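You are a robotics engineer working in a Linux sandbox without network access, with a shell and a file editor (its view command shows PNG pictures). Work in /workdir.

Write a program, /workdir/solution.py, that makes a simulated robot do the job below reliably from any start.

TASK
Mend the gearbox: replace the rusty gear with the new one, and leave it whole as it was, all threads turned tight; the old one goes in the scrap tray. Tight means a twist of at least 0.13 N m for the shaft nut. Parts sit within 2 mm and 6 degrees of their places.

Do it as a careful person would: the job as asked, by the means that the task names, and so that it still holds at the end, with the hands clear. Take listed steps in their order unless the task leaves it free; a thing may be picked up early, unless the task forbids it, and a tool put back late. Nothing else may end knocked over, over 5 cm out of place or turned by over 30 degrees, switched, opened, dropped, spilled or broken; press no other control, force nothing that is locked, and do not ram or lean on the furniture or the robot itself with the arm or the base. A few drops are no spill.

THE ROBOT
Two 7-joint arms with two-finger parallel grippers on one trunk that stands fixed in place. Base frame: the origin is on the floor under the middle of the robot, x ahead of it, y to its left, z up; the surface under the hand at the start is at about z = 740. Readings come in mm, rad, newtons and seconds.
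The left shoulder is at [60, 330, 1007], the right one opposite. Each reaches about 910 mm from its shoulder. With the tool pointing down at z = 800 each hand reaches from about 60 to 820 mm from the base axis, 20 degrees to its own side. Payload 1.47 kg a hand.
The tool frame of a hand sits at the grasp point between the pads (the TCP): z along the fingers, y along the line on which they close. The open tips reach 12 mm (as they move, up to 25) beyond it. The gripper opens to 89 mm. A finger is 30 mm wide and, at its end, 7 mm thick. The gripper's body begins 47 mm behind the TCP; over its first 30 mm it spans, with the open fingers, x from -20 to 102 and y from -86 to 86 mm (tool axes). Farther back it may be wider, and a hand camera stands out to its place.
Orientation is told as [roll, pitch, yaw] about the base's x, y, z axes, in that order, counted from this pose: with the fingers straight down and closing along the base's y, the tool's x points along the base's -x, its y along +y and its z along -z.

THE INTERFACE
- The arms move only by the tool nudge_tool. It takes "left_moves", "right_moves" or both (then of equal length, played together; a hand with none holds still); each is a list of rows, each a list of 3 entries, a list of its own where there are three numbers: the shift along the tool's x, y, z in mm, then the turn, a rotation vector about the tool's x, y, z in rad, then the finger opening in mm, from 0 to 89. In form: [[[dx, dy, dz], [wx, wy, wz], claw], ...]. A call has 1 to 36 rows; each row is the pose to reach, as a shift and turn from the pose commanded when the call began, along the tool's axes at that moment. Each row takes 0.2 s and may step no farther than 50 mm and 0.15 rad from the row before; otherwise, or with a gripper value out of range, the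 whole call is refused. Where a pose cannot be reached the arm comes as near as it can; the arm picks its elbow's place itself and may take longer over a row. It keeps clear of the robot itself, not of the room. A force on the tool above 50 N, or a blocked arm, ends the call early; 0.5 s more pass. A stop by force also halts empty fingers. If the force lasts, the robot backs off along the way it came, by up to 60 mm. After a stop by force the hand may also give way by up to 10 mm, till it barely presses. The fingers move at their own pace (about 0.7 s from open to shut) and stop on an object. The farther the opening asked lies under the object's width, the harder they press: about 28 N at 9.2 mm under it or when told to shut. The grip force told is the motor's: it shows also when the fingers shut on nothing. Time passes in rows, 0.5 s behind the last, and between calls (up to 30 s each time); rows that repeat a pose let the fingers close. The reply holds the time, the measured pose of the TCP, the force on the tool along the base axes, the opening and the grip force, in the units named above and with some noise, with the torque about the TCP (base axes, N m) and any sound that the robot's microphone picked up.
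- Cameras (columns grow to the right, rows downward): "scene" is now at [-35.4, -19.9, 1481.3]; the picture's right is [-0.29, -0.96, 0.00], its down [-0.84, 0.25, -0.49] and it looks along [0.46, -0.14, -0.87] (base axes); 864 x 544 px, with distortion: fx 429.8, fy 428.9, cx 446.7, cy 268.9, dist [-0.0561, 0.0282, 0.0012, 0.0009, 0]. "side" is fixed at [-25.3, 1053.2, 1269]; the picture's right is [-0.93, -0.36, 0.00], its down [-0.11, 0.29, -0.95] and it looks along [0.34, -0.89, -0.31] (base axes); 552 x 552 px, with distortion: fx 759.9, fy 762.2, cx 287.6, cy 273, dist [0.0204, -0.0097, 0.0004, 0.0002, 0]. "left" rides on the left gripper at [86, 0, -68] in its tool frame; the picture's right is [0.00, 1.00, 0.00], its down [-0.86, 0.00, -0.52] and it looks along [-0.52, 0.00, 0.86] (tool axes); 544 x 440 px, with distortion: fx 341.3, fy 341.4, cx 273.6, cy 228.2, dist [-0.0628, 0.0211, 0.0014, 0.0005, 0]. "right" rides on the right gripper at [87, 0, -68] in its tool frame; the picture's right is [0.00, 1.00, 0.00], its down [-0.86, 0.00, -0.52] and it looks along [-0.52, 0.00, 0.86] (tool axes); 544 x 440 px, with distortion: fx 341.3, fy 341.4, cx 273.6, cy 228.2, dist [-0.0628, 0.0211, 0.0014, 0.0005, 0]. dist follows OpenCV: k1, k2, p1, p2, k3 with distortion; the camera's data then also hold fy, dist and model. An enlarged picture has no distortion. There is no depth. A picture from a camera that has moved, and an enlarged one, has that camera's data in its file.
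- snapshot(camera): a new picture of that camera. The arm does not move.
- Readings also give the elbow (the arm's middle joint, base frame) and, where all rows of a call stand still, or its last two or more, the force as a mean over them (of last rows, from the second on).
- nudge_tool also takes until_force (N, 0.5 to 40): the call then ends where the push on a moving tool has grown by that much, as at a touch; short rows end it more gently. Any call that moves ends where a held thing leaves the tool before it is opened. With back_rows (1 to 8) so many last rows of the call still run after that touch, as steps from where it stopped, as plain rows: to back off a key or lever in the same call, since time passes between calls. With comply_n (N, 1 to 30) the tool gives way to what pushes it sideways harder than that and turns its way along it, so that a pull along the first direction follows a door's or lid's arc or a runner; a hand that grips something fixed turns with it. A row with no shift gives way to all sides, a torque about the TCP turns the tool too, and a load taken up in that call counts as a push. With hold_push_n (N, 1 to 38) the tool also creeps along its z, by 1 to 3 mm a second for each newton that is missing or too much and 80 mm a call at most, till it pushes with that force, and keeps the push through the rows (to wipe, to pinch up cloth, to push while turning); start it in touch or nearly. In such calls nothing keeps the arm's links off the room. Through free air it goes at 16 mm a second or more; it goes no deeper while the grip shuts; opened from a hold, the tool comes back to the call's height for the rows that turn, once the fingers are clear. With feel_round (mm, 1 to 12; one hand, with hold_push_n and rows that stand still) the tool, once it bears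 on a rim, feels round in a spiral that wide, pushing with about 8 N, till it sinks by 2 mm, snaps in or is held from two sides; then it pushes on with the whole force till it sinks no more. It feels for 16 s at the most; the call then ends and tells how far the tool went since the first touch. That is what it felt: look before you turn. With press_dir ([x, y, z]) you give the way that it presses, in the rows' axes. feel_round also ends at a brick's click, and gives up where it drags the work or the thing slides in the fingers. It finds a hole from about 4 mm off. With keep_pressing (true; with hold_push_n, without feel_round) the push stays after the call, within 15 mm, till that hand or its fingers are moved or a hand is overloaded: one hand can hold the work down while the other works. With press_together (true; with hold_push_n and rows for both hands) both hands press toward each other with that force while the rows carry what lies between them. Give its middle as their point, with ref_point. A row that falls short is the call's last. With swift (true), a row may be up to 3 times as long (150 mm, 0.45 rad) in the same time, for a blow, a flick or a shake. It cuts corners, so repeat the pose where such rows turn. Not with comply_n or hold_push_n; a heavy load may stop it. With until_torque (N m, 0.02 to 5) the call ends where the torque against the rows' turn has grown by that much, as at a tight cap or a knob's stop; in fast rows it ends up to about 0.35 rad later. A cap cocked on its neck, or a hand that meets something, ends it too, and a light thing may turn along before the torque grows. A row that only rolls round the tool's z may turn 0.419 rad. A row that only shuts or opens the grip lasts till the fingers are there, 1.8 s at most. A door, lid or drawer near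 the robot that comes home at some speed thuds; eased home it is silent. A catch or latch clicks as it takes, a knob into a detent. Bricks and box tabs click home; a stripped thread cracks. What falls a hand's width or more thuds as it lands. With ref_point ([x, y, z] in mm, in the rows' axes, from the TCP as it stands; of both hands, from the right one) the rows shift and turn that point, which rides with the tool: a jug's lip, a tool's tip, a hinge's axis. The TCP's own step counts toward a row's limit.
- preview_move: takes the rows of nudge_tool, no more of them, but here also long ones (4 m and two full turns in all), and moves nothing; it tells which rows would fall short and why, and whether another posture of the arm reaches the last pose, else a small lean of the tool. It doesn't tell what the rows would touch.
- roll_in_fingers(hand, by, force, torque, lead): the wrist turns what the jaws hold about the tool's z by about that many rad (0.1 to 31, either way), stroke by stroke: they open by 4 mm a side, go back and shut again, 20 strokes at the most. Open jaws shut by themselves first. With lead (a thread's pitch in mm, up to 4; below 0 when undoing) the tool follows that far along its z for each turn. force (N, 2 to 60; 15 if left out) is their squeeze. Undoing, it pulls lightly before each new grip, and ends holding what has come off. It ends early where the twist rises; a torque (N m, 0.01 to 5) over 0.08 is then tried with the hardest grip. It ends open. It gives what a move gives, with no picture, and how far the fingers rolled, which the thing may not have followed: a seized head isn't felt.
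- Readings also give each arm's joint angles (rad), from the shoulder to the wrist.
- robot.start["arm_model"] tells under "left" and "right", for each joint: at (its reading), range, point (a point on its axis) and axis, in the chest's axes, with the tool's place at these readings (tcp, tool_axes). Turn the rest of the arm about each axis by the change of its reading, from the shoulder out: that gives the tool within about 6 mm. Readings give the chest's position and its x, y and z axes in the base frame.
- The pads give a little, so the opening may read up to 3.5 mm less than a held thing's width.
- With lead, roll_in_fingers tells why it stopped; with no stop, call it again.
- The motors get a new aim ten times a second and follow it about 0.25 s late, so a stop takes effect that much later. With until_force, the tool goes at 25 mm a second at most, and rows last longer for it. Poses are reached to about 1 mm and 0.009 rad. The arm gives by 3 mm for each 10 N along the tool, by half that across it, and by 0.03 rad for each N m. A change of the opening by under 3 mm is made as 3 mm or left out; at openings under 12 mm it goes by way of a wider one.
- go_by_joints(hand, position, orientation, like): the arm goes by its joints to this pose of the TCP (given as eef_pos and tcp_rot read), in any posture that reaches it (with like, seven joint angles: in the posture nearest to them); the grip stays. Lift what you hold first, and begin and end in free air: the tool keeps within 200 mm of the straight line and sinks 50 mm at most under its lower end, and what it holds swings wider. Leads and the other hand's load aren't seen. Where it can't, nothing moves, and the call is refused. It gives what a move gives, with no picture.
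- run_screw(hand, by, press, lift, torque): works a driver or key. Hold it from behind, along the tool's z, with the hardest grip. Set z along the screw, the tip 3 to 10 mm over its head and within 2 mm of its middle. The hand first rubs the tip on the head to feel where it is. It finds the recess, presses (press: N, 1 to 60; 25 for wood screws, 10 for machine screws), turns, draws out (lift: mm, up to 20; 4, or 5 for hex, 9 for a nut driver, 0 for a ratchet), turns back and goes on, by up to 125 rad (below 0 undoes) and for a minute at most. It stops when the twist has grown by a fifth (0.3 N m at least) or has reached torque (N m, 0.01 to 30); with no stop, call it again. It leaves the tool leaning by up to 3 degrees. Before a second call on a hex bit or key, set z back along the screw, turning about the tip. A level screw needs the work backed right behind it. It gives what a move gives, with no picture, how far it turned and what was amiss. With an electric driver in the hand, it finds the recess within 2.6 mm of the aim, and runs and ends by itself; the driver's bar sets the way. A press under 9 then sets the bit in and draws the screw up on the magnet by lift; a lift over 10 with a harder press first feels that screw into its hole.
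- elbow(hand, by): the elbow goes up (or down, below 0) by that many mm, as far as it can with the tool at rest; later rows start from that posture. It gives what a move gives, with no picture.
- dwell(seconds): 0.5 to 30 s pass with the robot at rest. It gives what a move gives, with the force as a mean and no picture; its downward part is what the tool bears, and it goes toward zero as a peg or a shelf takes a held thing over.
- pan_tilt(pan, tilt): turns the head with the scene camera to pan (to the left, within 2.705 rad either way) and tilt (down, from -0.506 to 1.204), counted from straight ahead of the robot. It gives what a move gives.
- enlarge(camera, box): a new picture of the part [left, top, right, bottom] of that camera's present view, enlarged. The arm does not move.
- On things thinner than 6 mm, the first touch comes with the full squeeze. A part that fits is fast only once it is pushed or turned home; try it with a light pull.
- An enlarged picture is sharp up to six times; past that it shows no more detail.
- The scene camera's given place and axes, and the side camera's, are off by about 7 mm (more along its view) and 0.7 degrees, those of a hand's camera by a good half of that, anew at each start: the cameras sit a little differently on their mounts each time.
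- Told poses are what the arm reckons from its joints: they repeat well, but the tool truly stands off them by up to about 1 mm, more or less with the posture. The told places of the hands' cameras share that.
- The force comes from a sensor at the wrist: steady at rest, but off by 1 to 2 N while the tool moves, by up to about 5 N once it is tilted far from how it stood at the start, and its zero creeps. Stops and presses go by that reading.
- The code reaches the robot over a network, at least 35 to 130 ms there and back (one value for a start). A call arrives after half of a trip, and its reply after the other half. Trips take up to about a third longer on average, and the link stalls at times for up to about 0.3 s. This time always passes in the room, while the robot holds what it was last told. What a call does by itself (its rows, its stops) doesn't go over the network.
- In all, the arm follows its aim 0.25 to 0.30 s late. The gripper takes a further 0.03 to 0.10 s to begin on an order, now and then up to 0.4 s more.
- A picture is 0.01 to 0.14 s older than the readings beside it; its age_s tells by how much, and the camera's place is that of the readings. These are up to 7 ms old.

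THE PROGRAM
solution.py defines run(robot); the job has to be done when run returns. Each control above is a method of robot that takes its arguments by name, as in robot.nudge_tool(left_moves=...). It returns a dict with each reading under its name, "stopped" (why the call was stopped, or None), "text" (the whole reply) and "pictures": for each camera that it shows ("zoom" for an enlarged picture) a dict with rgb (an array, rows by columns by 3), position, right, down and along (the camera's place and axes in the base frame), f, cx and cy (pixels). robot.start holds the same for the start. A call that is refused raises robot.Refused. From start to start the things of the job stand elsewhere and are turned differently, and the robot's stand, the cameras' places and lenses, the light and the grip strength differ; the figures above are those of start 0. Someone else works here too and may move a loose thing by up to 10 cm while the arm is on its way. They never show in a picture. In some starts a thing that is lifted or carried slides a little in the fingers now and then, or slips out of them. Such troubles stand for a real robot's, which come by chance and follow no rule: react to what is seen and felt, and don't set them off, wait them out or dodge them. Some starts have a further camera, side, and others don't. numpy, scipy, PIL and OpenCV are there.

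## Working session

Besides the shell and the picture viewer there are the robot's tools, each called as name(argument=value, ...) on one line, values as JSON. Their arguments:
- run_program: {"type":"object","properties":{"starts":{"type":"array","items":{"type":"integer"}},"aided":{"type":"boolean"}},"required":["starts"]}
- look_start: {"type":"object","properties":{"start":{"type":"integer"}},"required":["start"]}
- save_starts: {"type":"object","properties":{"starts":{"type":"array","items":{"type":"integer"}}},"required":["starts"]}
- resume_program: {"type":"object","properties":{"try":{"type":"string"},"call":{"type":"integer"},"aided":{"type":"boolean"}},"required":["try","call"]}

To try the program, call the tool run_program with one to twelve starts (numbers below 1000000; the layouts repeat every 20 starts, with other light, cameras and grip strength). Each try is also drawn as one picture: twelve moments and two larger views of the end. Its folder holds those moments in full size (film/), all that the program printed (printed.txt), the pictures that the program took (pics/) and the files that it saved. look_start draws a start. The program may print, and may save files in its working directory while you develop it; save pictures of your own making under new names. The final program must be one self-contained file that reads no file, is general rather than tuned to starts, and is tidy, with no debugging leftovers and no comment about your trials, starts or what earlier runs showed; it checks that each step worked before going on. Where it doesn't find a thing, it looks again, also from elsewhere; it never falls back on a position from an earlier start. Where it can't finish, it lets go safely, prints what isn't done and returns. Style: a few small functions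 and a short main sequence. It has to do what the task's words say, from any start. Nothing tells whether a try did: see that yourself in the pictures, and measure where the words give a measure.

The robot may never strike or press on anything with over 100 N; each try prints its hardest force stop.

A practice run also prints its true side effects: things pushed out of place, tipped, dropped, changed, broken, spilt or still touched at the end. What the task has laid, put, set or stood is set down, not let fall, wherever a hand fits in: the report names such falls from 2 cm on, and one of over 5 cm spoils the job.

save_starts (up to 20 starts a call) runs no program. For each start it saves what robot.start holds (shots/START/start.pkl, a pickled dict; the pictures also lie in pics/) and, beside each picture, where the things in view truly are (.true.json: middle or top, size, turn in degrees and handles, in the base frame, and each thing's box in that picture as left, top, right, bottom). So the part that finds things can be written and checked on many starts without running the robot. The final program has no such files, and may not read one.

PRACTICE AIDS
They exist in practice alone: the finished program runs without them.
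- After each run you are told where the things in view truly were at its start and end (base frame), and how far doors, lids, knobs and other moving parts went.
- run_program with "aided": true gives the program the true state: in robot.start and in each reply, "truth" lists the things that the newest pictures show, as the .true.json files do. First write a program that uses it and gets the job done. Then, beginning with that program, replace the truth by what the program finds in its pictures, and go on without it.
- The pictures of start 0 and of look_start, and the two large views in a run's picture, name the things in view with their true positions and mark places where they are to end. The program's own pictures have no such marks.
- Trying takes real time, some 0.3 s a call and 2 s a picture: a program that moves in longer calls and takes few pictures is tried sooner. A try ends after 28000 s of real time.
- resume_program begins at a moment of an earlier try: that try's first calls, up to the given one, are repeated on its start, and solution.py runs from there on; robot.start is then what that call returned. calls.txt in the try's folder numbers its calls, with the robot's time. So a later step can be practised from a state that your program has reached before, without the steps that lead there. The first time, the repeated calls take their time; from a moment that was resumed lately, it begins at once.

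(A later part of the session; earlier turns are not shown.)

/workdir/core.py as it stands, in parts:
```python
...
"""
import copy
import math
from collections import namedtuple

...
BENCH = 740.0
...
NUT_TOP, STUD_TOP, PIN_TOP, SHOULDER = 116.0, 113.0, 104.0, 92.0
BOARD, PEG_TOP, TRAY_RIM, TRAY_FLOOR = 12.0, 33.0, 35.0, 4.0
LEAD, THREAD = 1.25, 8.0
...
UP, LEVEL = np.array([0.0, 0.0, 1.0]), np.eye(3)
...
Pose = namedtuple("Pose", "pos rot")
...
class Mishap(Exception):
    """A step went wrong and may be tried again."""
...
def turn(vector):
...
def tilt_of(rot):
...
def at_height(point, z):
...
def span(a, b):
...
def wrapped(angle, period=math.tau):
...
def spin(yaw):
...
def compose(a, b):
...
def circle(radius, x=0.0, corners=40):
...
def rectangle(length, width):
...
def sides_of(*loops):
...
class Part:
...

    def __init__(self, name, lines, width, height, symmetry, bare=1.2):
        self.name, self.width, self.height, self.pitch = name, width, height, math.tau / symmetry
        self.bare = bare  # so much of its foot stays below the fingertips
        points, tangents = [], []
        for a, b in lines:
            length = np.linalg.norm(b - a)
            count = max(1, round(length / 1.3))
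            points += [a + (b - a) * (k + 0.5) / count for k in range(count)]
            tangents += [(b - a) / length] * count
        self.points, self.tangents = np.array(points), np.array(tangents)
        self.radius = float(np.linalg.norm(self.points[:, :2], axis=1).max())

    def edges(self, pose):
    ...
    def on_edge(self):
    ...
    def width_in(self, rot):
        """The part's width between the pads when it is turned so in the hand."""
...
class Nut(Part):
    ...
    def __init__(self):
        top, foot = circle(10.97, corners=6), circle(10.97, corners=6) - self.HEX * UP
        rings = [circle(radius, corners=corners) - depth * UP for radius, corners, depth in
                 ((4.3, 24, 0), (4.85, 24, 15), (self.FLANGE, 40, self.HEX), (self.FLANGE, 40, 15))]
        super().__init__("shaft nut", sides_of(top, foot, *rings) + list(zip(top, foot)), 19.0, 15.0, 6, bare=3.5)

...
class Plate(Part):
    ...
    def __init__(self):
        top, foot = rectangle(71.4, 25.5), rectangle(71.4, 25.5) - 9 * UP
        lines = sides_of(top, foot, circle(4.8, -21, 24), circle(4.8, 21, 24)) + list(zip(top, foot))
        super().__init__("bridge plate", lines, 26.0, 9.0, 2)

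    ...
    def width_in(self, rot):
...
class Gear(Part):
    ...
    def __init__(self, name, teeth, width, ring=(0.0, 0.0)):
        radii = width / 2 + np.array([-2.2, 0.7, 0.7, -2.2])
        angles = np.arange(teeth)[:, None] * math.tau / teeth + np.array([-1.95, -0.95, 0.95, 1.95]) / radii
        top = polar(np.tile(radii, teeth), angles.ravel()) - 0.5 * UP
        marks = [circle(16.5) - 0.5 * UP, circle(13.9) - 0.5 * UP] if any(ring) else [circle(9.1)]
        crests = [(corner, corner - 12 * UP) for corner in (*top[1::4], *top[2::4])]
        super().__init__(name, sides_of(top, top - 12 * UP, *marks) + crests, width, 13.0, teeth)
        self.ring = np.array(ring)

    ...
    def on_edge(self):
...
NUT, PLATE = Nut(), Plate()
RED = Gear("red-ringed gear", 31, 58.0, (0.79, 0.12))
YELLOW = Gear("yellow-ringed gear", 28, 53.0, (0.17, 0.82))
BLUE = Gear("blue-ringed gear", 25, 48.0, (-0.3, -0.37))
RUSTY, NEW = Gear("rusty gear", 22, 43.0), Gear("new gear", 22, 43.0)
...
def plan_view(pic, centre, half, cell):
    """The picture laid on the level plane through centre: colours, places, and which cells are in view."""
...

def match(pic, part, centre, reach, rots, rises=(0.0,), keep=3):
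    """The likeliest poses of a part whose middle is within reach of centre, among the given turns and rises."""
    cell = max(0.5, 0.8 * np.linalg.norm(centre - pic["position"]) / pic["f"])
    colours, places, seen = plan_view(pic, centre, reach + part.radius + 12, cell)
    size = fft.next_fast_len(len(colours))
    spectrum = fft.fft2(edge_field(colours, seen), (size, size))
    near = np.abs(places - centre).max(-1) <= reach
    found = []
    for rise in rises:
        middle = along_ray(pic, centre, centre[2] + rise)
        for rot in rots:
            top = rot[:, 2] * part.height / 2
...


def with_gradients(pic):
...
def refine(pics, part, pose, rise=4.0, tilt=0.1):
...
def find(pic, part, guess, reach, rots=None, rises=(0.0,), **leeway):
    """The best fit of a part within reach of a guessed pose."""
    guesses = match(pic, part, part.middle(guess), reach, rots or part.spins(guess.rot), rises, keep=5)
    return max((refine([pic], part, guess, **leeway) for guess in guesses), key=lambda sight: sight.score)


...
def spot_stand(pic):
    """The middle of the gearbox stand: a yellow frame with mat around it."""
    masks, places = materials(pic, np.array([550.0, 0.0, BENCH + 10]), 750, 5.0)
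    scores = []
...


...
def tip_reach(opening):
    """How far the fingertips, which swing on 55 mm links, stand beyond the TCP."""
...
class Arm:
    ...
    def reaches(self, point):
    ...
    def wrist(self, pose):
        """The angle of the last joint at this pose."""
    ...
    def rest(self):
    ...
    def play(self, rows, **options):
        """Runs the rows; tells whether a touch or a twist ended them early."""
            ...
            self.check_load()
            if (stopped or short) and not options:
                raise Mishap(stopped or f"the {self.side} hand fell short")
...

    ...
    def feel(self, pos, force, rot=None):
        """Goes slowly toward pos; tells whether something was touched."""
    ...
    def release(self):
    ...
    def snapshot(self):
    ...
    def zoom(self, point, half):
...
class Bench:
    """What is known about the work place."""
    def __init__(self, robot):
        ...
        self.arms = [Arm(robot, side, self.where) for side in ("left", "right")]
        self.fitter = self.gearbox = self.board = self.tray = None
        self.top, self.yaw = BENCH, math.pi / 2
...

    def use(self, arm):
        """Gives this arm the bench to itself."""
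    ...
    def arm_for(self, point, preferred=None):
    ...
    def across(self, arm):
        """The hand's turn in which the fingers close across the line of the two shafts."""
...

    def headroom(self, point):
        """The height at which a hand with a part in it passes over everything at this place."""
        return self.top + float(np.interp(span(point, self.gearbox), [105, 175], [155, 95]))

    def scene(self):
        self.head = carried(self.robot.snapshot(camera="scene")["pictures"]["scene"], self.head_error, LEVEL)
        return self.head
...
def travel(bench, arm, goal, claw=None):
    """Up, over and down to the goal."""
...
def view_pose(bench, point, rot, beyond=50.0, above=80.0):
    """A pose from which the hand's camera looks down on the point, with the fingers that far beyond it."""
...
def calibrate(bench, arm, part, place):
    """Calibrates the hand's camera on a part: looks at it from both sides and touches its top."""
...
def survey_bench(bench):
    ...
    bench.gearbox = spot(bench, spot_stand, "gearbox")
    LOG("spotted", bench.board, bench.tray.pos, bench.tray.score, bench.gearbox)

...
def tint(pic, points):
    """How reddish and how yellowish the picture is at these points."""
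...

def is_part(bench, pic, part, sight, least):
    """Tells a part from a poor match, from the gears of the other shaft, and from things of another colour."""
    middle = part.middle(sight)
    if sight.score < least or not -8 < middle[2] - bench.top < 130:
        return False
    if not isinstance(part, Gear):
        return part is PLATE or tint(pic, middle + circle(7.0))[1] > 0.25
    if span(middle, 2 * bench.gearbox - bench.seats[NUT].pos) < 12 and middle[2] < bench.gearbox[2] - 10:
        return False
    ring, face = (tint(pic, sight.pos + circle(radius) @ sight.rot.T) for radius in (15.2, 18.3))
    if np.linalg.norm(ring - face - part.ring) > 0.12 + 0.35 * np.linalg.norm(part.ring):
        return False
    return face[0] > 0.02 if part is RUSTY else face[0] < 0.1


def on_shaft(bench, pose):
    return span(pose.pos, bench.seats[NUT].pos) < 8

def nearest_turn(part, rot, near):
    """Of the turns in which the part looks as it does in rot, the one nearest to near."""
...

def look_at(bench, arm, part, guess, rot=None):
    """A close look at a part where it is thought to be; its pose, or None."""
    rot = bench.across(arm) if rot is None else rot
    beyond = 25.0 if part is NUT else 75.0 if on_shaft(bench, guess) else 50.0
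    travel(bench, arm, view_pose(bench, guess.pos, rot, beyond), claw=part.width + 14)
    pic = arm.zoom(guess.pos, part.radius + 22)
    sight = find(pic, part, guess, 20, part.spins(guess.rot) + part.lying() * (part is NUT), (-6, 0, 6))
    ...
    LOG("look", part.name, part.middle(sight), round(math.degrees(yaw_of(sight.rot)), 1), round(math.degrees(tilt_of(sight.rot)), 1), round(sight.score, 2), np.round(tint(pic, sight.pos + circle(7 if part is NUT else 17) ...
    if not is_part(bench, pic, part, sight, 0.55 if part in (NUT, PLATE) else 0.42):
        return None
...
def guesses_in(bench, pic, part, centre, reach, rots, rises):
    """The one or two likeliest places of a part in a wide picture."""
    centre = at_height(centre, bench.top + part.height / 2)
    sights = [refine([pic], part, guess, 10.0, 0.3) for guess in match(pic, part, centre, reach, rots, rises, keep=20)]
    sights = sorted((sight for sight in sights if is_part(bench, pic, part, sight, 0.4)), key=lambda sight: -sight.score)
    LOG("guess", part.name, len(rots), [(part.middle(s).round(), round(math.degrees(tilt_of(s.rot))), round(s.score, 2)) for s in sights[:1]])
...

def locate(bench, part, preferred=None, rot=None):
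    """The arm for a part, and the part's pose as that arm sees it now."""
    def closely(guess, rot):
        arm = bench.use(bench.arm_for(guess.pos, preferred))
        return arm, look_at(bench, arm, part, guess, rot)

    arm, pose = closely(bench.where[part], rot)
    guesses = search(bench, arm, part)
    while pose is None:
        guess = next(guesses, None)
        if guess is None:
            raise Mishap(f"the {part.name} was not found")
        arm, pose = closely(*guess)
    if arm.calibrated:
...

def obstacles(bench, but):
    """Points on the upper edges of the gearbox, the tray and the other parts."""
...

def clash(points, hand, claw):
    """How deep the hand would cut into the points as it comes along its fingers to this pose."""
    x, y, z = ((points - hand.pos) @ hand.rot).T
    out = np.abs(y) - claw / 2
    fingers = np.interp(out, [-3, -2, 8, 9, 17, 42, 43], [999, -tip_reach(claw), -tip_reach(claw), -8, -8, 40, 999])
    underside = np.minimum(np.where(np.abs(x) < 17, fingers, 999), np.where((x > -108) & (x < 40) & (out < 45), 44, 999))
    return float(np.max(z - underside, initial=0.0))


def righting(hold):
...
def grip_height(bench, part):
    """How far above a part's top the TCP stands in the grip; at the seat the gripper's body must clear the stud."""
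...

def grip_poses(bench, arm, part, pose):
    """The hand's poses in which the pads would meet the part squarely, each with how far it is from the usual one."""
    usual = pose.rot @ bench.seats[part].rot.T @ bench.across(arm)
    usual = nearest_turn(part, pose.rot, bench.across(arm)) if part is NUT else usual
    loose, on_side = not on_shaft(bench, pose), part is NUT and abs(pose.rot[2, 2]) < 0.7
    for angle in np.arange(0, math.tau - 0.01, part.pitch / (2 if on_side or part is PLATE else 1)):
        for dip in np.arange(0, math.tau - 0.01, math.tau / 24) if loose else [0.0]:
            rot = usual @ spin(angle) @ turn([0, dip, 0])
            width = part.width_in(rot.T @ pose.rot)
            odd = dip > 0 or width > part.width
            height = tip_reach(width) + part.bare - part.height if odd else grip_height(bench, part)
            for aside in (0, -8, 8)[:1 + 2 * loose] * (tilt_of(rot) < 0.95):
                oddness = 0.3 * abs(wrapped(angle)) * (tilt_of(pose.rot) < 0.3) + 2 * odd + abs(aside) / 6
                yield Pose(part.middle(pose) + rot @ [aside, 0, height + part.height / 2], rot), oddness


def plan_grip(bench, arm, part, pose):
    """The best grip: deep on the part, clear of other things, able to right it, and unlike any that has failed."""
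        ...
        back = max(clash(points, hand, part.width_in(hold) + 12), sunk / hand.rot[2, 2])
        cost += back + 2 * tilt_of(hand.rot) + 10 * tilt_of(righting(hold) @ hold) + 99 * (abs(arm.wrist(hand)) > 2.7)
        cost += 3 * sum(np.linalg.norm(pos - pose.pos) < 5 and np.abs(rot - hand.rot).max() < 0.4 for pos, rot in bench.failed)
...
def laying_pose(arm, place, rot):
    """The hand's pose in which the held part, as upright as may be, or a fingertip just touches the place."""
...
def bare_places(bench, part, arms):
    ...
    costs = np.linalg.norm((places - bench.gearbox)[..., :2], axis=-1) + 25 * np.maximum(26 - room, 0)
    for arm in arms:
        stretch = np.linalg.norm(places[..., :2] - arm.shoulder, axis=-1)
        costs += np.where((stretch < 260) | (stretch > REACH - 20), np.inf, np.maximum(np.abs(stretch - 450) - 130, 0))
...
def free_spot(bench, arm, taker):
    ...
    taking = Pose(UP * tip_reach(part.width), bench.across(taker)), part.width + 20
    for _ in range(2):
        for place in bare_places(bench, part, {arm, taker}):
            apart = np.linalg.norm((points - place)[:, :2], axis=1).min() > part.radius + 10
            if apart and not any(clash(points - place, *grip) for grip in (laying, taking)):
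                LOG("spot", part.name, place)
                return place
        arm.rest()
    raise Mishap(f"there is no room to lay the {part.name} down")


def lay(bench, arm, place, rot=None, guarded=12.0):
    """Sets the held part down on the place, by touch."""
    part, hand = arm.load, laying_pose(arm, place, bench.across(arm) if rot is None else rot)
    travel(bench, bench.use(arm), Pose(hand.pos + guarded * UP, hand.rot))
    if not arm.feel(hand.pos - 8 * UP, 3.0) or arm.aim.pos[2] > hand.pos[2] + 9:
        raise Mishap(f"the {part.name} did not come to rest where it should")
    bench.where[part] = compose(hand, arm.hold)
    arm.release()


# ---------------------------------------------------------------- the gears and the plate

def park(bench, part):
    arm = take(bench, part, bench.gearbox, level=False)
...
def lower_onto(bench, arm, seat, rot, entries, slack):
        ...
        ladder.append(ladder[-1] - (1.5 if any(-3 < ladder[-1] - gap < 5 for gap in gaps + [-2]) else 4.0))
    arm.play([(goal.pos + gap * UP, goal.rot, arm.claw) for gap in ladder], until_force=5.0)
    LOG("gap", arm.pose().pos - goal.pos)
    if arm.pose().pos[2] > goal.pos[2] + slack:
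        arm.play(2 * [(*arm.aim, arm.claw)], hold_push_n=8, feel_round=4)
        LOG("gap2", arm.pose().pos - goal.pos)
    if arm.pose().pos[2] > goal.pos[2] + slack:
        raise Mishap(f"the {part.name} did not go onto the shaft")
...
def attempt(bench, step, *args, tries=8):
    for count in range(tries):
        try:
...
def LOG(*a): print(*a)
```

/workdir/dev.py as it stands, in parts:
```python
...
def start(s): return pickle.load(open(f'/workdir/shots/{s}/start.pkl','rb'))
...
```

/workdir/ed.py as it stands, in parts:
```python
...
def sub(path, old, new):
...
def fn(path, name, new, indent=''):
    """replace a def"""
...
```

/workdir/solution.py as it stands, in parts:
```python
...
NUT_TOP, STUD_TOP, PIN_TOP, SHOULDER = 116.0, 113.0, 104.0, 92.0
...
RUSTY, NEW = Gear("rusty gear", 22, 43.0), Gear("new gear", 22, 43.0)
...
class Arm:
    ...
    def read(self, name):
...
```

```bash
cd /workdir && python3 - <<'E'
from ed import *
sub('b','def __init__(self, name, lines, width, height, symmetry, bare=1.2):','def __init__(self, name, lines, width, height, symmetry, least, bare=1.2):')
sub('b','''        self.bare = bare  # so''','''        self.least = least  # a close look must show this share of its edges
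        self.bare = bare  # so''')
sub('b','19.0, 15.0, 6, bare=3.5','19.0, 15.0, 6, 0.6, bare=3.5')
sub('b','26.0, 9.0, 2)','26.0, 9.0, 2, 0.66)')
sub('b','width, 13.0, teeth)','width, 13.0, teeth, 0.56 if any(ring) else 0.44)')
sub('a','BOARD, PEG_TOP, TRAY_RIM, TRAY_FLOOR = 12.0, 33.0, 35.0, 4.0','STAND, CASE_RIM, BOARD, PEG_TOP, TRAY_RIM, TRAY_FLOOR = 14.0, 34.0, 12.0, 33.0, 35.0, 4.0')
sub('d','np.array([550.0, 0.0, BENCH + 10])','np.array([550.0, 0.0, BENCH + STAND])')
open('src/d_colour.py','a').write('''def spot_changes(before, after):
    """The places where something of a part's size has come or gone between two pictures from one place."""
    (old, places, seen), (new, _, _) = (plan_view(pic, np.array([550.0, 0.0, BENCH + 15]), 750, 3.0) for pic in (before, after))
    change = np.abs(np.log((new + 10) / (old + 10))).max(-1) * seen
    changed = cv2.GaussianBlur(change, (0, 0), 1.5) > 0.16
    _, patches, sizes, _ = cv2.connectedComponentsWithStats(changed.astype(np.uint8))
    return [places[patches == k].mean(0) for k, area in enumerate(sizes[:, cv2.CC_STAT_AREA]) if 12 < area < 1500]


''')
fn('f','headroom','''
    def headroom(self, point):
        """The height at which a hand with a part in it passes over everything at this place."""
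        by_gearbox = np.interp(span(point, self.gearbox), [105, 175], [155, 95])
        return self.top + float(max(by_gearbox, np.interp(point[0] - self.gearbox[0], [-20, 10], [95, 155])))
''','    ')
sub('f','self.fitter = self.gearbox = self.board = self.tray = None','self.fitter = self.gearbox = self.board = self.tray = self.untouched = None')
sub('f','''    LOG("spotted"''','''    bench.untouched = bench.head["rgb"]
    LOG("spotted"''')
fn('g','is_part','''
def is_part(bench, pic, part, sight, least):
    """Tells a part from a poor match, from the gears of the other shaft, and from things of another colour."""
    middle = part.middle(sight)
    if sight.score < least or not in_work_area(bench, middle):
        return False
    if not isinstance(part, Gear):
        return part is PLATE or tint(pic, middle + circle(7.0))[1] > 0.25
    if span(middle, 2 * bench.gearbox - bench.seats[NUT].pos) < 12 and middle[2] < bench.gearbox[2] - 10:
        return False
    if tilt_of(sight.rot) > 1:
        return True
    ring, face = (tint(pic, sight.pos + circle(radius) @ sight.rot.T) for radius in (15.2, 18.3))
    if np.linalg.norm(ring - face - part.ring) > 0.12 + 0.35 * np.linalg.norm(part.ring):
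        return False
    return face[0] > 0.02 if part is RUSTY else face[0] < 0.1
''')
sub('g','def is_part(','''def in_work_area(bench, point):
    """Whether a hand can go there; the leaflet stands behind the gearbox."""
    return (point[0] < bench.gearbox[0] + 110 and -8 < point[2] - bench.top < 130
            and any(arm.reaches(point) for arm in bench.arms))


def is_part(''')
sub('g','0.55 if part in (NUT, PLATE) else 0.42','part.least')
sub('g','''    travel(bench, arm, view_pose(bench, guess.pos, rot, beyond), claw=part.width + 14)
''','''    if part is not NUT and tilt_of(guess.rot) > 1:
        rot, beyond = spin(math.atan2(-guess.rot[1, 2], -guess.rot[0, 2])), -10.0
    travel(bench, arm, view_pose(bench, guess.pos, rot, beyond), claw=part.width + 14)
''')
sub('g','''    sights = [refine([pic], part, guess, 10.0, 0.3) for guess in match(pic, part, centre, reach, rots, rises, keep=20)]
''','''    guesses = match(pic, part, centre, reach, rots, rises, keep=20, cell=0.8)
    sights = [refine([pic], part, guess, 10.0, 0.3) for guess in guesses]
''')
sub('c','rises=(0.0,), keep=3):','rises, keep=5, cell=0.5):')
sub('c','cell = max(0.5, 0.8 *','cell = max(cell, 0.8 *')
sub('c','rises, keep=5)\n','rises)\n')
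fn('g','search','''
def strays(bench, part):
    """The places of things that have turned up on the bench, nearest to the part's last place first."""
    for arm in bench.arms:
        arm.rest()
    pic = bench.scene()
    known = [pose.pos for other, pose in bench.where.items() if other is not part]
    places = [place for place in spot_changes(dict(pic, rgb=bench.untouched), pic)
              if in_work_area(bench, place) and all(span(place, pos) > 14 for pos in known)]
    LOG("strays", np.round(places).tolist())
    return sorted(places, key=lambda place: span(place, bench.where[part].pos))[:3]


def search(bench, part):
    """Guesses for a lost part: near its last place, on the gearbox, then anywhere; first from one side, then from the other."""
    def view(place, half, beyond, above):
        arm = bench.use(bench.arm_for(place))
        travel(bench, arm, view_pose(bench, place, bench.across(arm) @ side, beyond, above), claw=89)
        return arm.zoom(place, half) if half else with_gradients(arm.snapshot())

    def guesses(pic, place, reach, rises, *kinds):
        return ((guess, side) for rots in kinds for guess in guesses_in(bench, pic, part, place, reach, rots, rises))

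    last, box = at_height(bench.where[part].pos, bench.top), at_height(bench.gearbox, bench.top + CASE_RIM)
    lying, leaning = part.lying(), part.leaning(0.35, 0.7)
    for side in (LEVEL, spin(math.pi)):
        yield from guesses(view(last, None, -40, 240), last, 130, (0, 14), lying)
        if span(last, box) < 200:
            yield from guesses(view(box, 105, 0, 200), box, 100, range(10, 120, 15), lying, leaning)
        for place in strays(bench, part):
            yield from guesses(view(place, 70, 10, 130), place, 50, (0, 10, 20), lying, leaning, part.on_edge())
''')
fn('g','locate','''
def locate(bench, part, preferred=None, rot=None):
    """The arm for a part, and the part's pose as that arm sees it now."""
    for guess, side in itertools.chain([(bench.where[part], LEVEL)], search(bench, part)):
        arm = bench.use(bench.arm_for(guess.pos, preferred))
        pose = look_at(bench, arm, part, guess, bench.across(arm) @ side if rot is None else rot)
        if pose and arm.calibrated:
            return arm, pose
        if pose:
            calibrate(bench, arm, part, pose.pos)
            return locate(bench, part, arm, rot)
    raise Mishap(f"the {part.name} was not found")
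''')
sub('g','''def look_at(bench, arm, part, guess, rot=None):''','def look_at(bench, arm, part, guess, rot):')
sub('g','''    rot = bench.across(arm) if rot is None else rot
    beyond''','    beyond')
sub('a','import copy\n','import copy\nimport itertools\n')
fn('g','obstacles','''
def gearbox_outline():
    """Points on the upper edges of the gearbox without its loose parts; x points from its middle to the stud."""
    shaft = [circle(r, 21) + z * UP for r, z in ((4, STUD_TOP), (8, SHOULDER), (12, 39))]
    cluster = [circle(r, -21) + z * UP for r, z in ((4, PIN_TOP), (14, SHOULDER), (19, 66), (22, 53), (31, 39))]
    rounded = np.sign(circle(1, corners=90)) * np.abs(circle(1, corners=90)) ** 0.55
    bosses = [circle(6, corners=12) + place for place in (*rectangle(60, 96), *rectangle(140, 0)[:2])]
    case = np.vstack([rounded * [67, 46, 0], rounded * [63, 42, 0], *bosses]) + [-2.5, 6.5, CASE_RIM]
    bolts = [circle(4.5, corners=6) + place + (STAND + 4) * UP for place in rectangle(176, 126)]
    stand = np.mgrid[-100:101:10, -75:76:10, STAND:STAND + 1].reshape(3, -1).T
    return np.vstack([*shaft, *cluster, case, *bolts, stand])


def obstacles(bench, but):
    """Points on the edges of the gearbox, the tray and the other parts."""
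    gearbox = at_height(bench.gearbox, bench.top) + gearbox_outline() @ bench.seats[PLATE].rot.T
    rim = np.vstack([np.linspace(a, b, 20) for a, b in sides_of(rectangle(158, 128))])
    parts = [part.edges(pose)[0][::3] for part, pose in bench.where.items() if part is not but]
    return np.vstack([gearbox, bench.tray.pos + rim @ bench.tray.rot.T, *parts])
''')
fn('g','clash','''
def clash(points, hand, claw):
    """How deep the hand would cut into the points as it comes along its fingers to this pose."""
    x, y, z = ((points - hand.pos) @ hand.rot).T
    out, tips = np.abs(y) - claw / 2, -tip_reach(claw)
    fingers = np.where(np.abs(x) < 16.5, np.interp(out, [-7, -6, 8, 9, 17, 42], [999, tips, tips, -8, -8, 40]), 999)
    body = np.interp(x, [-109, -108, 24, 25, 50, 51], [999, 44, 44, 72, 72, 999])
    return float(np.max((z - np.minimum(fingers, body))[out < 45], initial=0.0))
''')
fn('g','grip_poses','''
def grip_poses(bench, arm, part, pose):
    """The hand's poses in which the pads could take the part, each with how far it is from the usual one."""
    usual = pose.rot @ bench.seats[part].rot.T @ bench.across(arm)
    usual = nearest_turn(part, pose.rot, bench.across(arm)) if part is NUT else usual
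    steps = {NUT: 4, PLATE: 2}.get(part, 1)
    dips, asides = ([0.0], [0]) if on_shaft(bench, pose) else (np.arange(24) * math.tau / 24, [0, -8, 8])
    for step, dip, aside in itertools.product(range(round(steps * math.tau / part.pitch)), dips, asides):
        angle, odd = step * part.pitch / steps, bool(dip or aside or step % steps)
        rot = usual @ spin(angle) @ turn([0, dip, 0])
        if tilt_of(rot) < 0.95:
            deepest = tip_reach(part.width_in(rot.T @ pose.rot)) + part.bare - part.height
            height = part.height / 2 + (deepest if odd else grip_height(bench, part))
            oddness = 0.3 * abs(wrapped(angle)) * (tilt_of(pose.rot) < 0.3) + odd + bool(aside) + 2 * bool(step % steps)
            yield Pose(part.middle(pose) + rot @ [aside, 0, height], rot), oddness
''')
sub('g','99 * (abs(arm.wrist(hand)) > 2.7)','np.interp(abs(arm.wrist(hand)), [2.6, 2.95, 3.0], [0, 4, 99])')
sub('g','''            apart = np.linalg.norm((points - place)[:, :2], axis=1).min() > part.radius + 10
''','''            apart = np.linalg.norm((points - place)[:, :2], axis=1).min() > part.radius + 10
            apart = apart and all(span(place, pos) > 50 for pos, _ in bench.failed)
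''')
sub('g','''    for arm in arms:
        stretch =''','''    costs += 3 * np.maximum(275 - places[..., 0], 0)
    for arm in arms:
        stretch =''')
fn('g','lay','''
def lay(bench, arm, place, rot=None, guarded=12.0):
    """Sets the held part down on the place, by touch."""
    part, hand = arm.load, laying_pose(arm, place, bench.across(arm) if rot is None else rot)
    doubt = 9.0 if tilt_of(arm.hold.rot) + tilt_of(bench.where[part].rot) < 0.1 else part.radius
    bench.failed.append(Pose(place, hand.rot))
    travel(bench, bench.use(arm), Pose(hand.pos + max(guarded, doubt + 3) * UP, hand.rot))
    if not arm.feel(hand.pos - doubt * UP, 3.0) or arm.aim.pos[2] > hand.pos[2] + doubt:
        raise Mishap(f"the {part.name} did not come to rest where it should")
    bench.failed.pop()
    bench.where[part] = compose(hand, arm.hold)
    arm.release()
''')
sub('e','''            if (stopped or short) and not options:''','''            if (stopped or short and "out of reach" in self.reply["text"]) and not options:''')
sub('h','''    arm.play([(goal.pos + gap * UP, goal.rot, arm.claw) for gap in ladder], until_force=5.0)
    LOG("gap", arm.pose().pos - goal.pos)
    if arm.pose().pos[2] > goal.pos[2] + slack:
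        arm.play(2 * [(*arm.aim, arm.claw)], hold_push_n=8, feel_round=4)
        LOG("gap2", arm.pose().pos - goal.pos)
    if''','''    for _ in range(2):
        left = arm.pose().pos[2] - goal.pos[2]
        if left > slack:
            arm.play([(goal.pos + gap * UP, goal.rot, arm.claw) for gap in ladder if gap < left], until_force=5.0)
            LOG("gap", arm.pose().pos - goal.pos)
    if arm.pose().pos[2] > goal.pos[2] + slack:
        arm.play(2 * [(*arm.aim, arm.claw)], hold_push_n=8, feel_round=4)
        LOG("gap2", arm.pose().pos - goal.pos)
    if''')
sub('h','''    for count in range(tries):''','''    bench.failed.clear()
    for count in range(tries):''')
E
./mk; cat > t18.py <<'E'
# offline planner test
import dev,time,core
from core import *
np.set_printoptions(precision=1, suppress=True)
class R: start=dev.start(0)
def bench_at(x,y,parts=(PLATE,RED,YELLOW,BLUE,RUSTY)):
    b=Bench(R); b.gearbox=np.array([x,y,841.]); out=spin(-math.pi/2); b.yaw=-math.pi/2
    under=b.gearbox+[0,-21,0]
    b.seats={NUT:Pose(under+15*UP,out),PLATE:Pose(b.gearbox,out)}
    for l,p in enumerate((RED,YELLOW,BLUE,RUSTY)): b.seats[p]=Pose(under-UP*(9+13*l),out)
    b.where.update({p:b.seats[p] for p in parts}); b.tray=Pose(np.array([x-100,y-270,775.]),LEVEL)
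    return b
if __name__=='__main__':
  for g,a in (((415,90),0),((565,-60),1),((415,-210),1)):
    b=bench_at(*g); arm=b.arms[a]
    for rel,rot in (((-51,-15,29),spin(.3)),((-53,-11,14),turn([math.pi,0,0])),((-58,-27,29),LEVEL),((0,-85,29),LEVEL),((-30,-72,29),LEVEL),((66,-10,29),LEVEL)):
        t=time.time(); print(g,rel,end=' '); plan_grip(b,arm,NUT,Pose(np.array([*g,740.])+rel,rot))
  print(time.time()-t)
E
python3 t18.py
```

```text
(415, 90) (-51, -15, 29) plan 9.0 back 3.4 yaw -13 tilt 15 dip 15 [  8.   -0.  -24.4]
(415, 90) (-53, -11, 14) plan 25.8 back 3.4 yaw 0 tilt 15 dip 165 [  8.    0.  -24.4]
(415, 90) (-58, -27, 29) plan 0.6 back 0.0 yaw 0 tilt 0 dip 0 [  0.   0. -21.]
(415, 90) (0, -85, 29) plan 2.3 back 0.0 yaw 60 tilt 0 dip 0 [  8.   0. -21.]
(415, 90) (-30, -72, 29) plan 2.3 back 0.0 yaw 60 tilt 0 dip 0 [  8.   0. -21.]
(415, 90) (66, -10, 29) plan 4.4 back 0.0 yaw -165 tilt 0 dip 0 [  8.   0. -21.]
(565, -60) (-51, -15, 29) plan 8.3 back 3.4 yaw -28 tilt 15 dip 15 [  8.   -0.  -24.4]
(565, -60) (-53, -11, 14) plan 25.9 back 3.4 yaw 0 tilt 15 dip 165 [  8.    0.  -24.4]
(565, -60) (-58, -27, 29) plan 1.1 back 0.0 yaw 0 tilt 0 dip 0 [  0.   0. -21.]
(565, -60) (0, -85, 29) plan 2.9 back 0.0 yaw 60 tilt 0 dip 0 [  8.  -0. -21.]
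(565, -60) (-30, -72, 29) plan 2.9 back 0.0 yaw 60 tilt 0 dip 0 [  8.  -0. -21.]
(565, -60) (66, -10, 29) plan 4.2 back 0.0 yaw -150 tilt 0 dip 0 [  8.   0. -21.]
(415, -210) (-51, -15, 29) plan 8.3 back 3.4 yaw -28 tilt 15 dip 15 [  8.    0.  -24.4]
(415, -210) (-53, -11, 14) plan 26.4 back 5.2 yaw -30 tilt 30 dip 150 [  0.   -0.  -26.2]
(415, -210) (-58, -27, 29) plan 3.3 back 0.0 yaw 0 tilt 0 dip 0 [  0.   0. -21.]
(415, -210) (0, -85, 29) plan 2.9 back 0.0 yaw 60 tilt 0 dip 0 [  8.   0. -21.]
(415, -210) (-30, -72, 29) plan 2.9 back 0.0 yaw 60 tilt 0 dip 0 [  8.   0. -21.]
(415, -210) (66, -10, 29) plan 4.2 back 0.0 yaw -150 tilt 0 dip 0 [  8.  -0. -21.]
0.11526036262512207
```

```bash
cd /workdir && cat > res <<'E'
#!/usr/bin/env python3
"""res RUN CALL [nsteps]: build a solution.py that goes on from that call of the run"""
import sys,re,glob,os,base64,cv2,numpy as np
run,call=sys.argv[1],int(sys.argv[2]); n=int(sys.argv[3]) if len(sys.argv)>3 else 1
L=open(f'/workdir/runs/{run}/log.txt').read().split('\n')
L=L[:next(i for i,l in enumerate(L) if l.startswith(f'  #{call+1} '))]
num=lambda s:[float(x) for x in re.findall(r'-?\d+\.?\d*',s)]
D=dict(mount={},T={},n=n)
for l in L:
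    if m:=re.match(r'calibrated (\w+) \[(.*?)\] \[(.*?)\]',l): D['mount'][m[1]]=num(m[2]); D.setdefault('nut',num(m[3])); D.setdefault('fitter',m[1])
    if m:=re.match(r'spotted \[(.*?)\] \[(.*?)\]',l): D['board']=num(m[1])
    if m:=re.match(r'head \[(.*?)\]',l): D['head']=num(m[1])
    if m:=re.match(r'\s+TRUE (.*?) (\[.*)',l): D['T'][m[1]]=num(m[2])
    if m:=re.match(r'STEP (.*)',l): D['step']=m[1]
    if m:=re.match(r'MISHAP the (.*) has left',l): D['lost']=m[1]
    if m:=re.match(r'  #\d+ nudge (\w)',l): D['arm']=m[1]
D['png']=base64.b64encode(open(sorted(glob.glob(f'/workdir/runs/{run}/pics/*_scene.png'))[3],'rb').read()).decode()
open('/tmp/res_.py','w').write('D='+repr(D)+'''
import base64
_attempt, _count = attempt, [0]
def LOG(*a):
    if a[0] == "STEP" and (_count[0] or a[1] == D["step"]): _count[0] += 1
    print(*a, file=_LOG, flush=True)
def attempt(bench, step, *args):
    if step is survey_bench:
        b = bench; out = spin(-math.pi / 2); nut = np.array(D["nut"]); under = nut - 15 * UP
        for a in b.arms:
            if a.side in D["mount"]: a.mount, a.calibrated = np.array(D["mount"][a.side]), True
            if a.side == D["fitter"]: b.fitter = a
            a.resting = a.side[0] != D["arm"]
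        b.top, b.gearbox, b.yaw = nut[2] - NUT_TOP, under + [0, 21, 0], -math.pi / 2
        b.seats.update({NUT: Pose(nut, out), PLATE: Pose(b.gearbox, out)})
        for l, p in enumerate((RED, YELLOW, BLUE, RUSTY)): b.seats[p] = Pose(under - UP * (9 + 13 * l), out)
        b.seats[NEW] = b.seats[RUSTY]; b.board = np.array(D["board"]); b.head_error = np.array(D["head"])
        t = D["T"]["scrap tray"]; b.tray = Pose(np.array([t[0], t[1], 775.]), spin(math.radians(t[3])))
        for p in b.seats:
            t = D["T"][p.name]; b.where[p] = Pose(np.array(t[:3]) + UP * p.height / 2, spin(math.radians(t[3])))
            if p.name == D.get("lost"): b.where[p] = Pose(at_height([a for a in b.arms if not a.resting][0].aim.pos, BENCH + p.height), out)
        b.untouched = cv2.imdecode(np.frombuffer(base64.b64decode(D["png"]), np.uint8), 1)[:, :, ::-1].copy()
    elif 0 < _count[0] <= D["n"]:
        _attempt(bench, step, *args)
_run = run
def run(robot):
    robot.start.setdefault("pictures", {})
    for c in ("scene", "left", "right"): robot.start["pictures"][c] = robot.snapshot(camera=c)["pictures"][c]
    _run(robot)
''')
os.system('/workdir/mk /tmp/res_.py')
print({k:v for k,v in D.items() if k in('step','lost','arm')})
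E
chmod +x res; grep -n -B3 "MISHAP the shaft nut has left" runs/016_start38/log.txt | cut -c1-60; ./res 015_start29 293
```

```text
86-INJECT shaft nut [-32.676 -14.86  155.044]
87-  #55 nudge l 4  t112.5 p[380.8,75.1,894.7] r[0.005,0.002
88-      TRUE shaft nut [364.0, 75.0, 761.0] -9.0 180
89:MISHAP the shaft nut has left the fingers
{'step': 'fit the blue-ringed gear', 'arm': 'r', 'lost': 'blue-ringed gear'}
```

resume_program(try="015_start29", call=293, aided=true)

```text
start 29: the program ran to its end; ended at 500 s after 25 calls; force stops 0; side effects: none; picture: runs/017_start29/film.png
truly, at the start (base frame, mm): new gear middle [403.0, 289.0, 766.0], turned -84.0 degrees; blue-ringed gear middle [465.0, -81.0, 799.0], turned -90.0 degrees; yellow-ringed gear middle [465.0, -81.0, 812.0], turned -90.0 degrees; red-ringed gear middle [465.0, -81.0, 825.0], turned -90.0 degrees; bridge plate middle [465.0, -60.0, 836.0], turned -90.0 degrees; shaft nut middle [465.0, -81.0, 848.0], turned -90.0 degrees; rusty gear middle [465.0, -81.0, 786.0], turned -90.0 degrees; scrap tray top [346.0, -311.0, 744.0], turned -94.0 degrees; scrap tray middle [346.0, -311.0, 757.0], turned -94.0 degrees; gearbox case middle [465.0, -60.0, 796.0], turned -90.0 degrees; spare gear board middle [372.0, 206.0, 752.0], turned -84.0 degrees; yellow wiping cloth middle [594.0, 241.0, 756.0], its own corners [[553.0, 278.0, 741.0], [639.0, 248.0, 741.0], [536.0, 186.0, 766.0], [487.0, 280.0, 742.0]], 32% lying open; gearbox leaflet middle [725.0, -50.0, 873.0], turned -90.0 degrees
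truly, at the end (base frame, mm): new gear middle [465.0, -81.0, 787.0], turned -131.0 degrees; blue-ringed gear middle [465.0, -81.0, 800.0], turned -90.0 degrees; yellow-ringed gear middle [404.0, -493.0, 746.0], turned -136.0 degrees; red-ringed gear middle [293.0, -24.0, 746.0], turned -90.0 degrees; bridge plate middle [342.0, 165.0, 756.0], turned -95.0 degrees; shaft nut middle [405.0, 115.0, 759.0], turned 180.0 degrees; rusty gear middle [348.0, -308.0, 750.0], turned -139.0 degrees; scrap tray top [346.0, -311.0, 744.0], turned -94.0 degrees; gearbox case middle [465.0, -60.0, 796.0], turned -90.0 degrees; scrap tray middle [346.0, -311.0, 757.0], turned -94.0 degrees; gearbox leaflet middle [751.0, -50.0, 873.0], turned -85.0 degrees; cloth tote middle [700.0, -435.0, 786.0], turned -90.0 degrees; spare gear board middle [372.0, 206.0, 752.0], turned -84.0 degrees; yellow wiping cloth middle [594.0, 241.0, 756.0], its own corners [[553.0, 278.0, 741.0], [639.0, 248.0, 741.0], [536.0, 186.0, 766.0], [487.0, 280.0, 742.0]], 32% lying open
```

```bash
cd /workdir && cat > sl <<'E'
#!/bin/bash
# short log: sl RUN [sed range]
/workdir/lg $1 | sed -n "${2:-1,\$}p" | grep -v "dwell\|enlarge\|snapshot" | awk '!/nudge/ || /force/ || /reach/' | sed 's/  */ /g; s/ T\[[^]]*\]//; s/-ringed gear//; s/array//' | cut -c1-${3:-150}
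E
chmod +x sl; ./sl 017 | grep -v STEP | head -24
```

```text
 TRUE shaft nut [405.0, 115.0, 759.0] 180.0 0
 TRUE bridge plate [342.0, 165.0, 756.0] -95.0 0
 TRUE red [293.0, -24.0, 746.0] -90.0 0
 TRUE yellow [404.0, -493.0, 746.0] -136.0 0
 TRUE blue [280.0, -100.0, 746.0] -90.0 0
 TRUE rusty gear [348.0, -308.0, 750.0] -139.0 0
 TRUE new gear [465.0, -81.0, 787.0] -131.0 0
 TRUE scrap tray [346.0, -311.0, 757.0] -94.0 0
 TRUE spare gear board [372.0, 206.0, 752.0] -84.0 0
look blue [ 373.455 -100.854 755.439] -81.2 0.0 0.06 [-0.22 0.14]
guess blue 4 [(([280., -99., 748.]), 1, 0.83)]
look blue [ 280.472 -100.796 746.356] 10.9 0.0 1.0 [-0.05 -0.06]
plan 0.3 back 0.3 yaw -90 tilt 0 dip 0 [ -0. 0. -17.915]
 #11 nudge r 4 {'force': 6.0} t486.2 p[279.8,-100.7,763.6] r[0.002,0.0,-1.567] F[-0.2,-0.2,-0.4] o58.8 j7 -1.539 
 TRUE blue [465.0, -79.0, 878.0] -90.0 0
hold blue [ 0.391 0.579 -11.606] [ 0.494 0.128 -0.861] [ 0.3 0. -0.2] 0.83
 TRUE blue [465.0, -80.0, 844.0] -90.0 0
 #17 nudge r 15 {'force': 5.0} t494.0 p[464.9,-80.7,853.2] r[0.002,0.0,-1.569] F[-0.4,-0.1,-1.2] o48.0 j7 -1.529 row 7 force
 TRUE blue [466.0, -80.0, 836.0] -90.0 2
gap [ 0.384 -0.126 35.461]
 #18 nudge r 10 {'force': 5.0} t496.7 p[464.4,-81.9,818.9] r[0.002,-0.002,-1.569] F[-0.2,-3.2,-0.5] o48.0 j7 -1.569 row 10 force
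 TRUE blue [465.0, -81.0, 802.0] -90.0 2
gap [-0.116 -1.326 1.161]
 TRUE blue [465.0, -81.0, 800.0] -90.0 0
```

```bash
cd /workdir && ./mk
```

```text
(no output)
```

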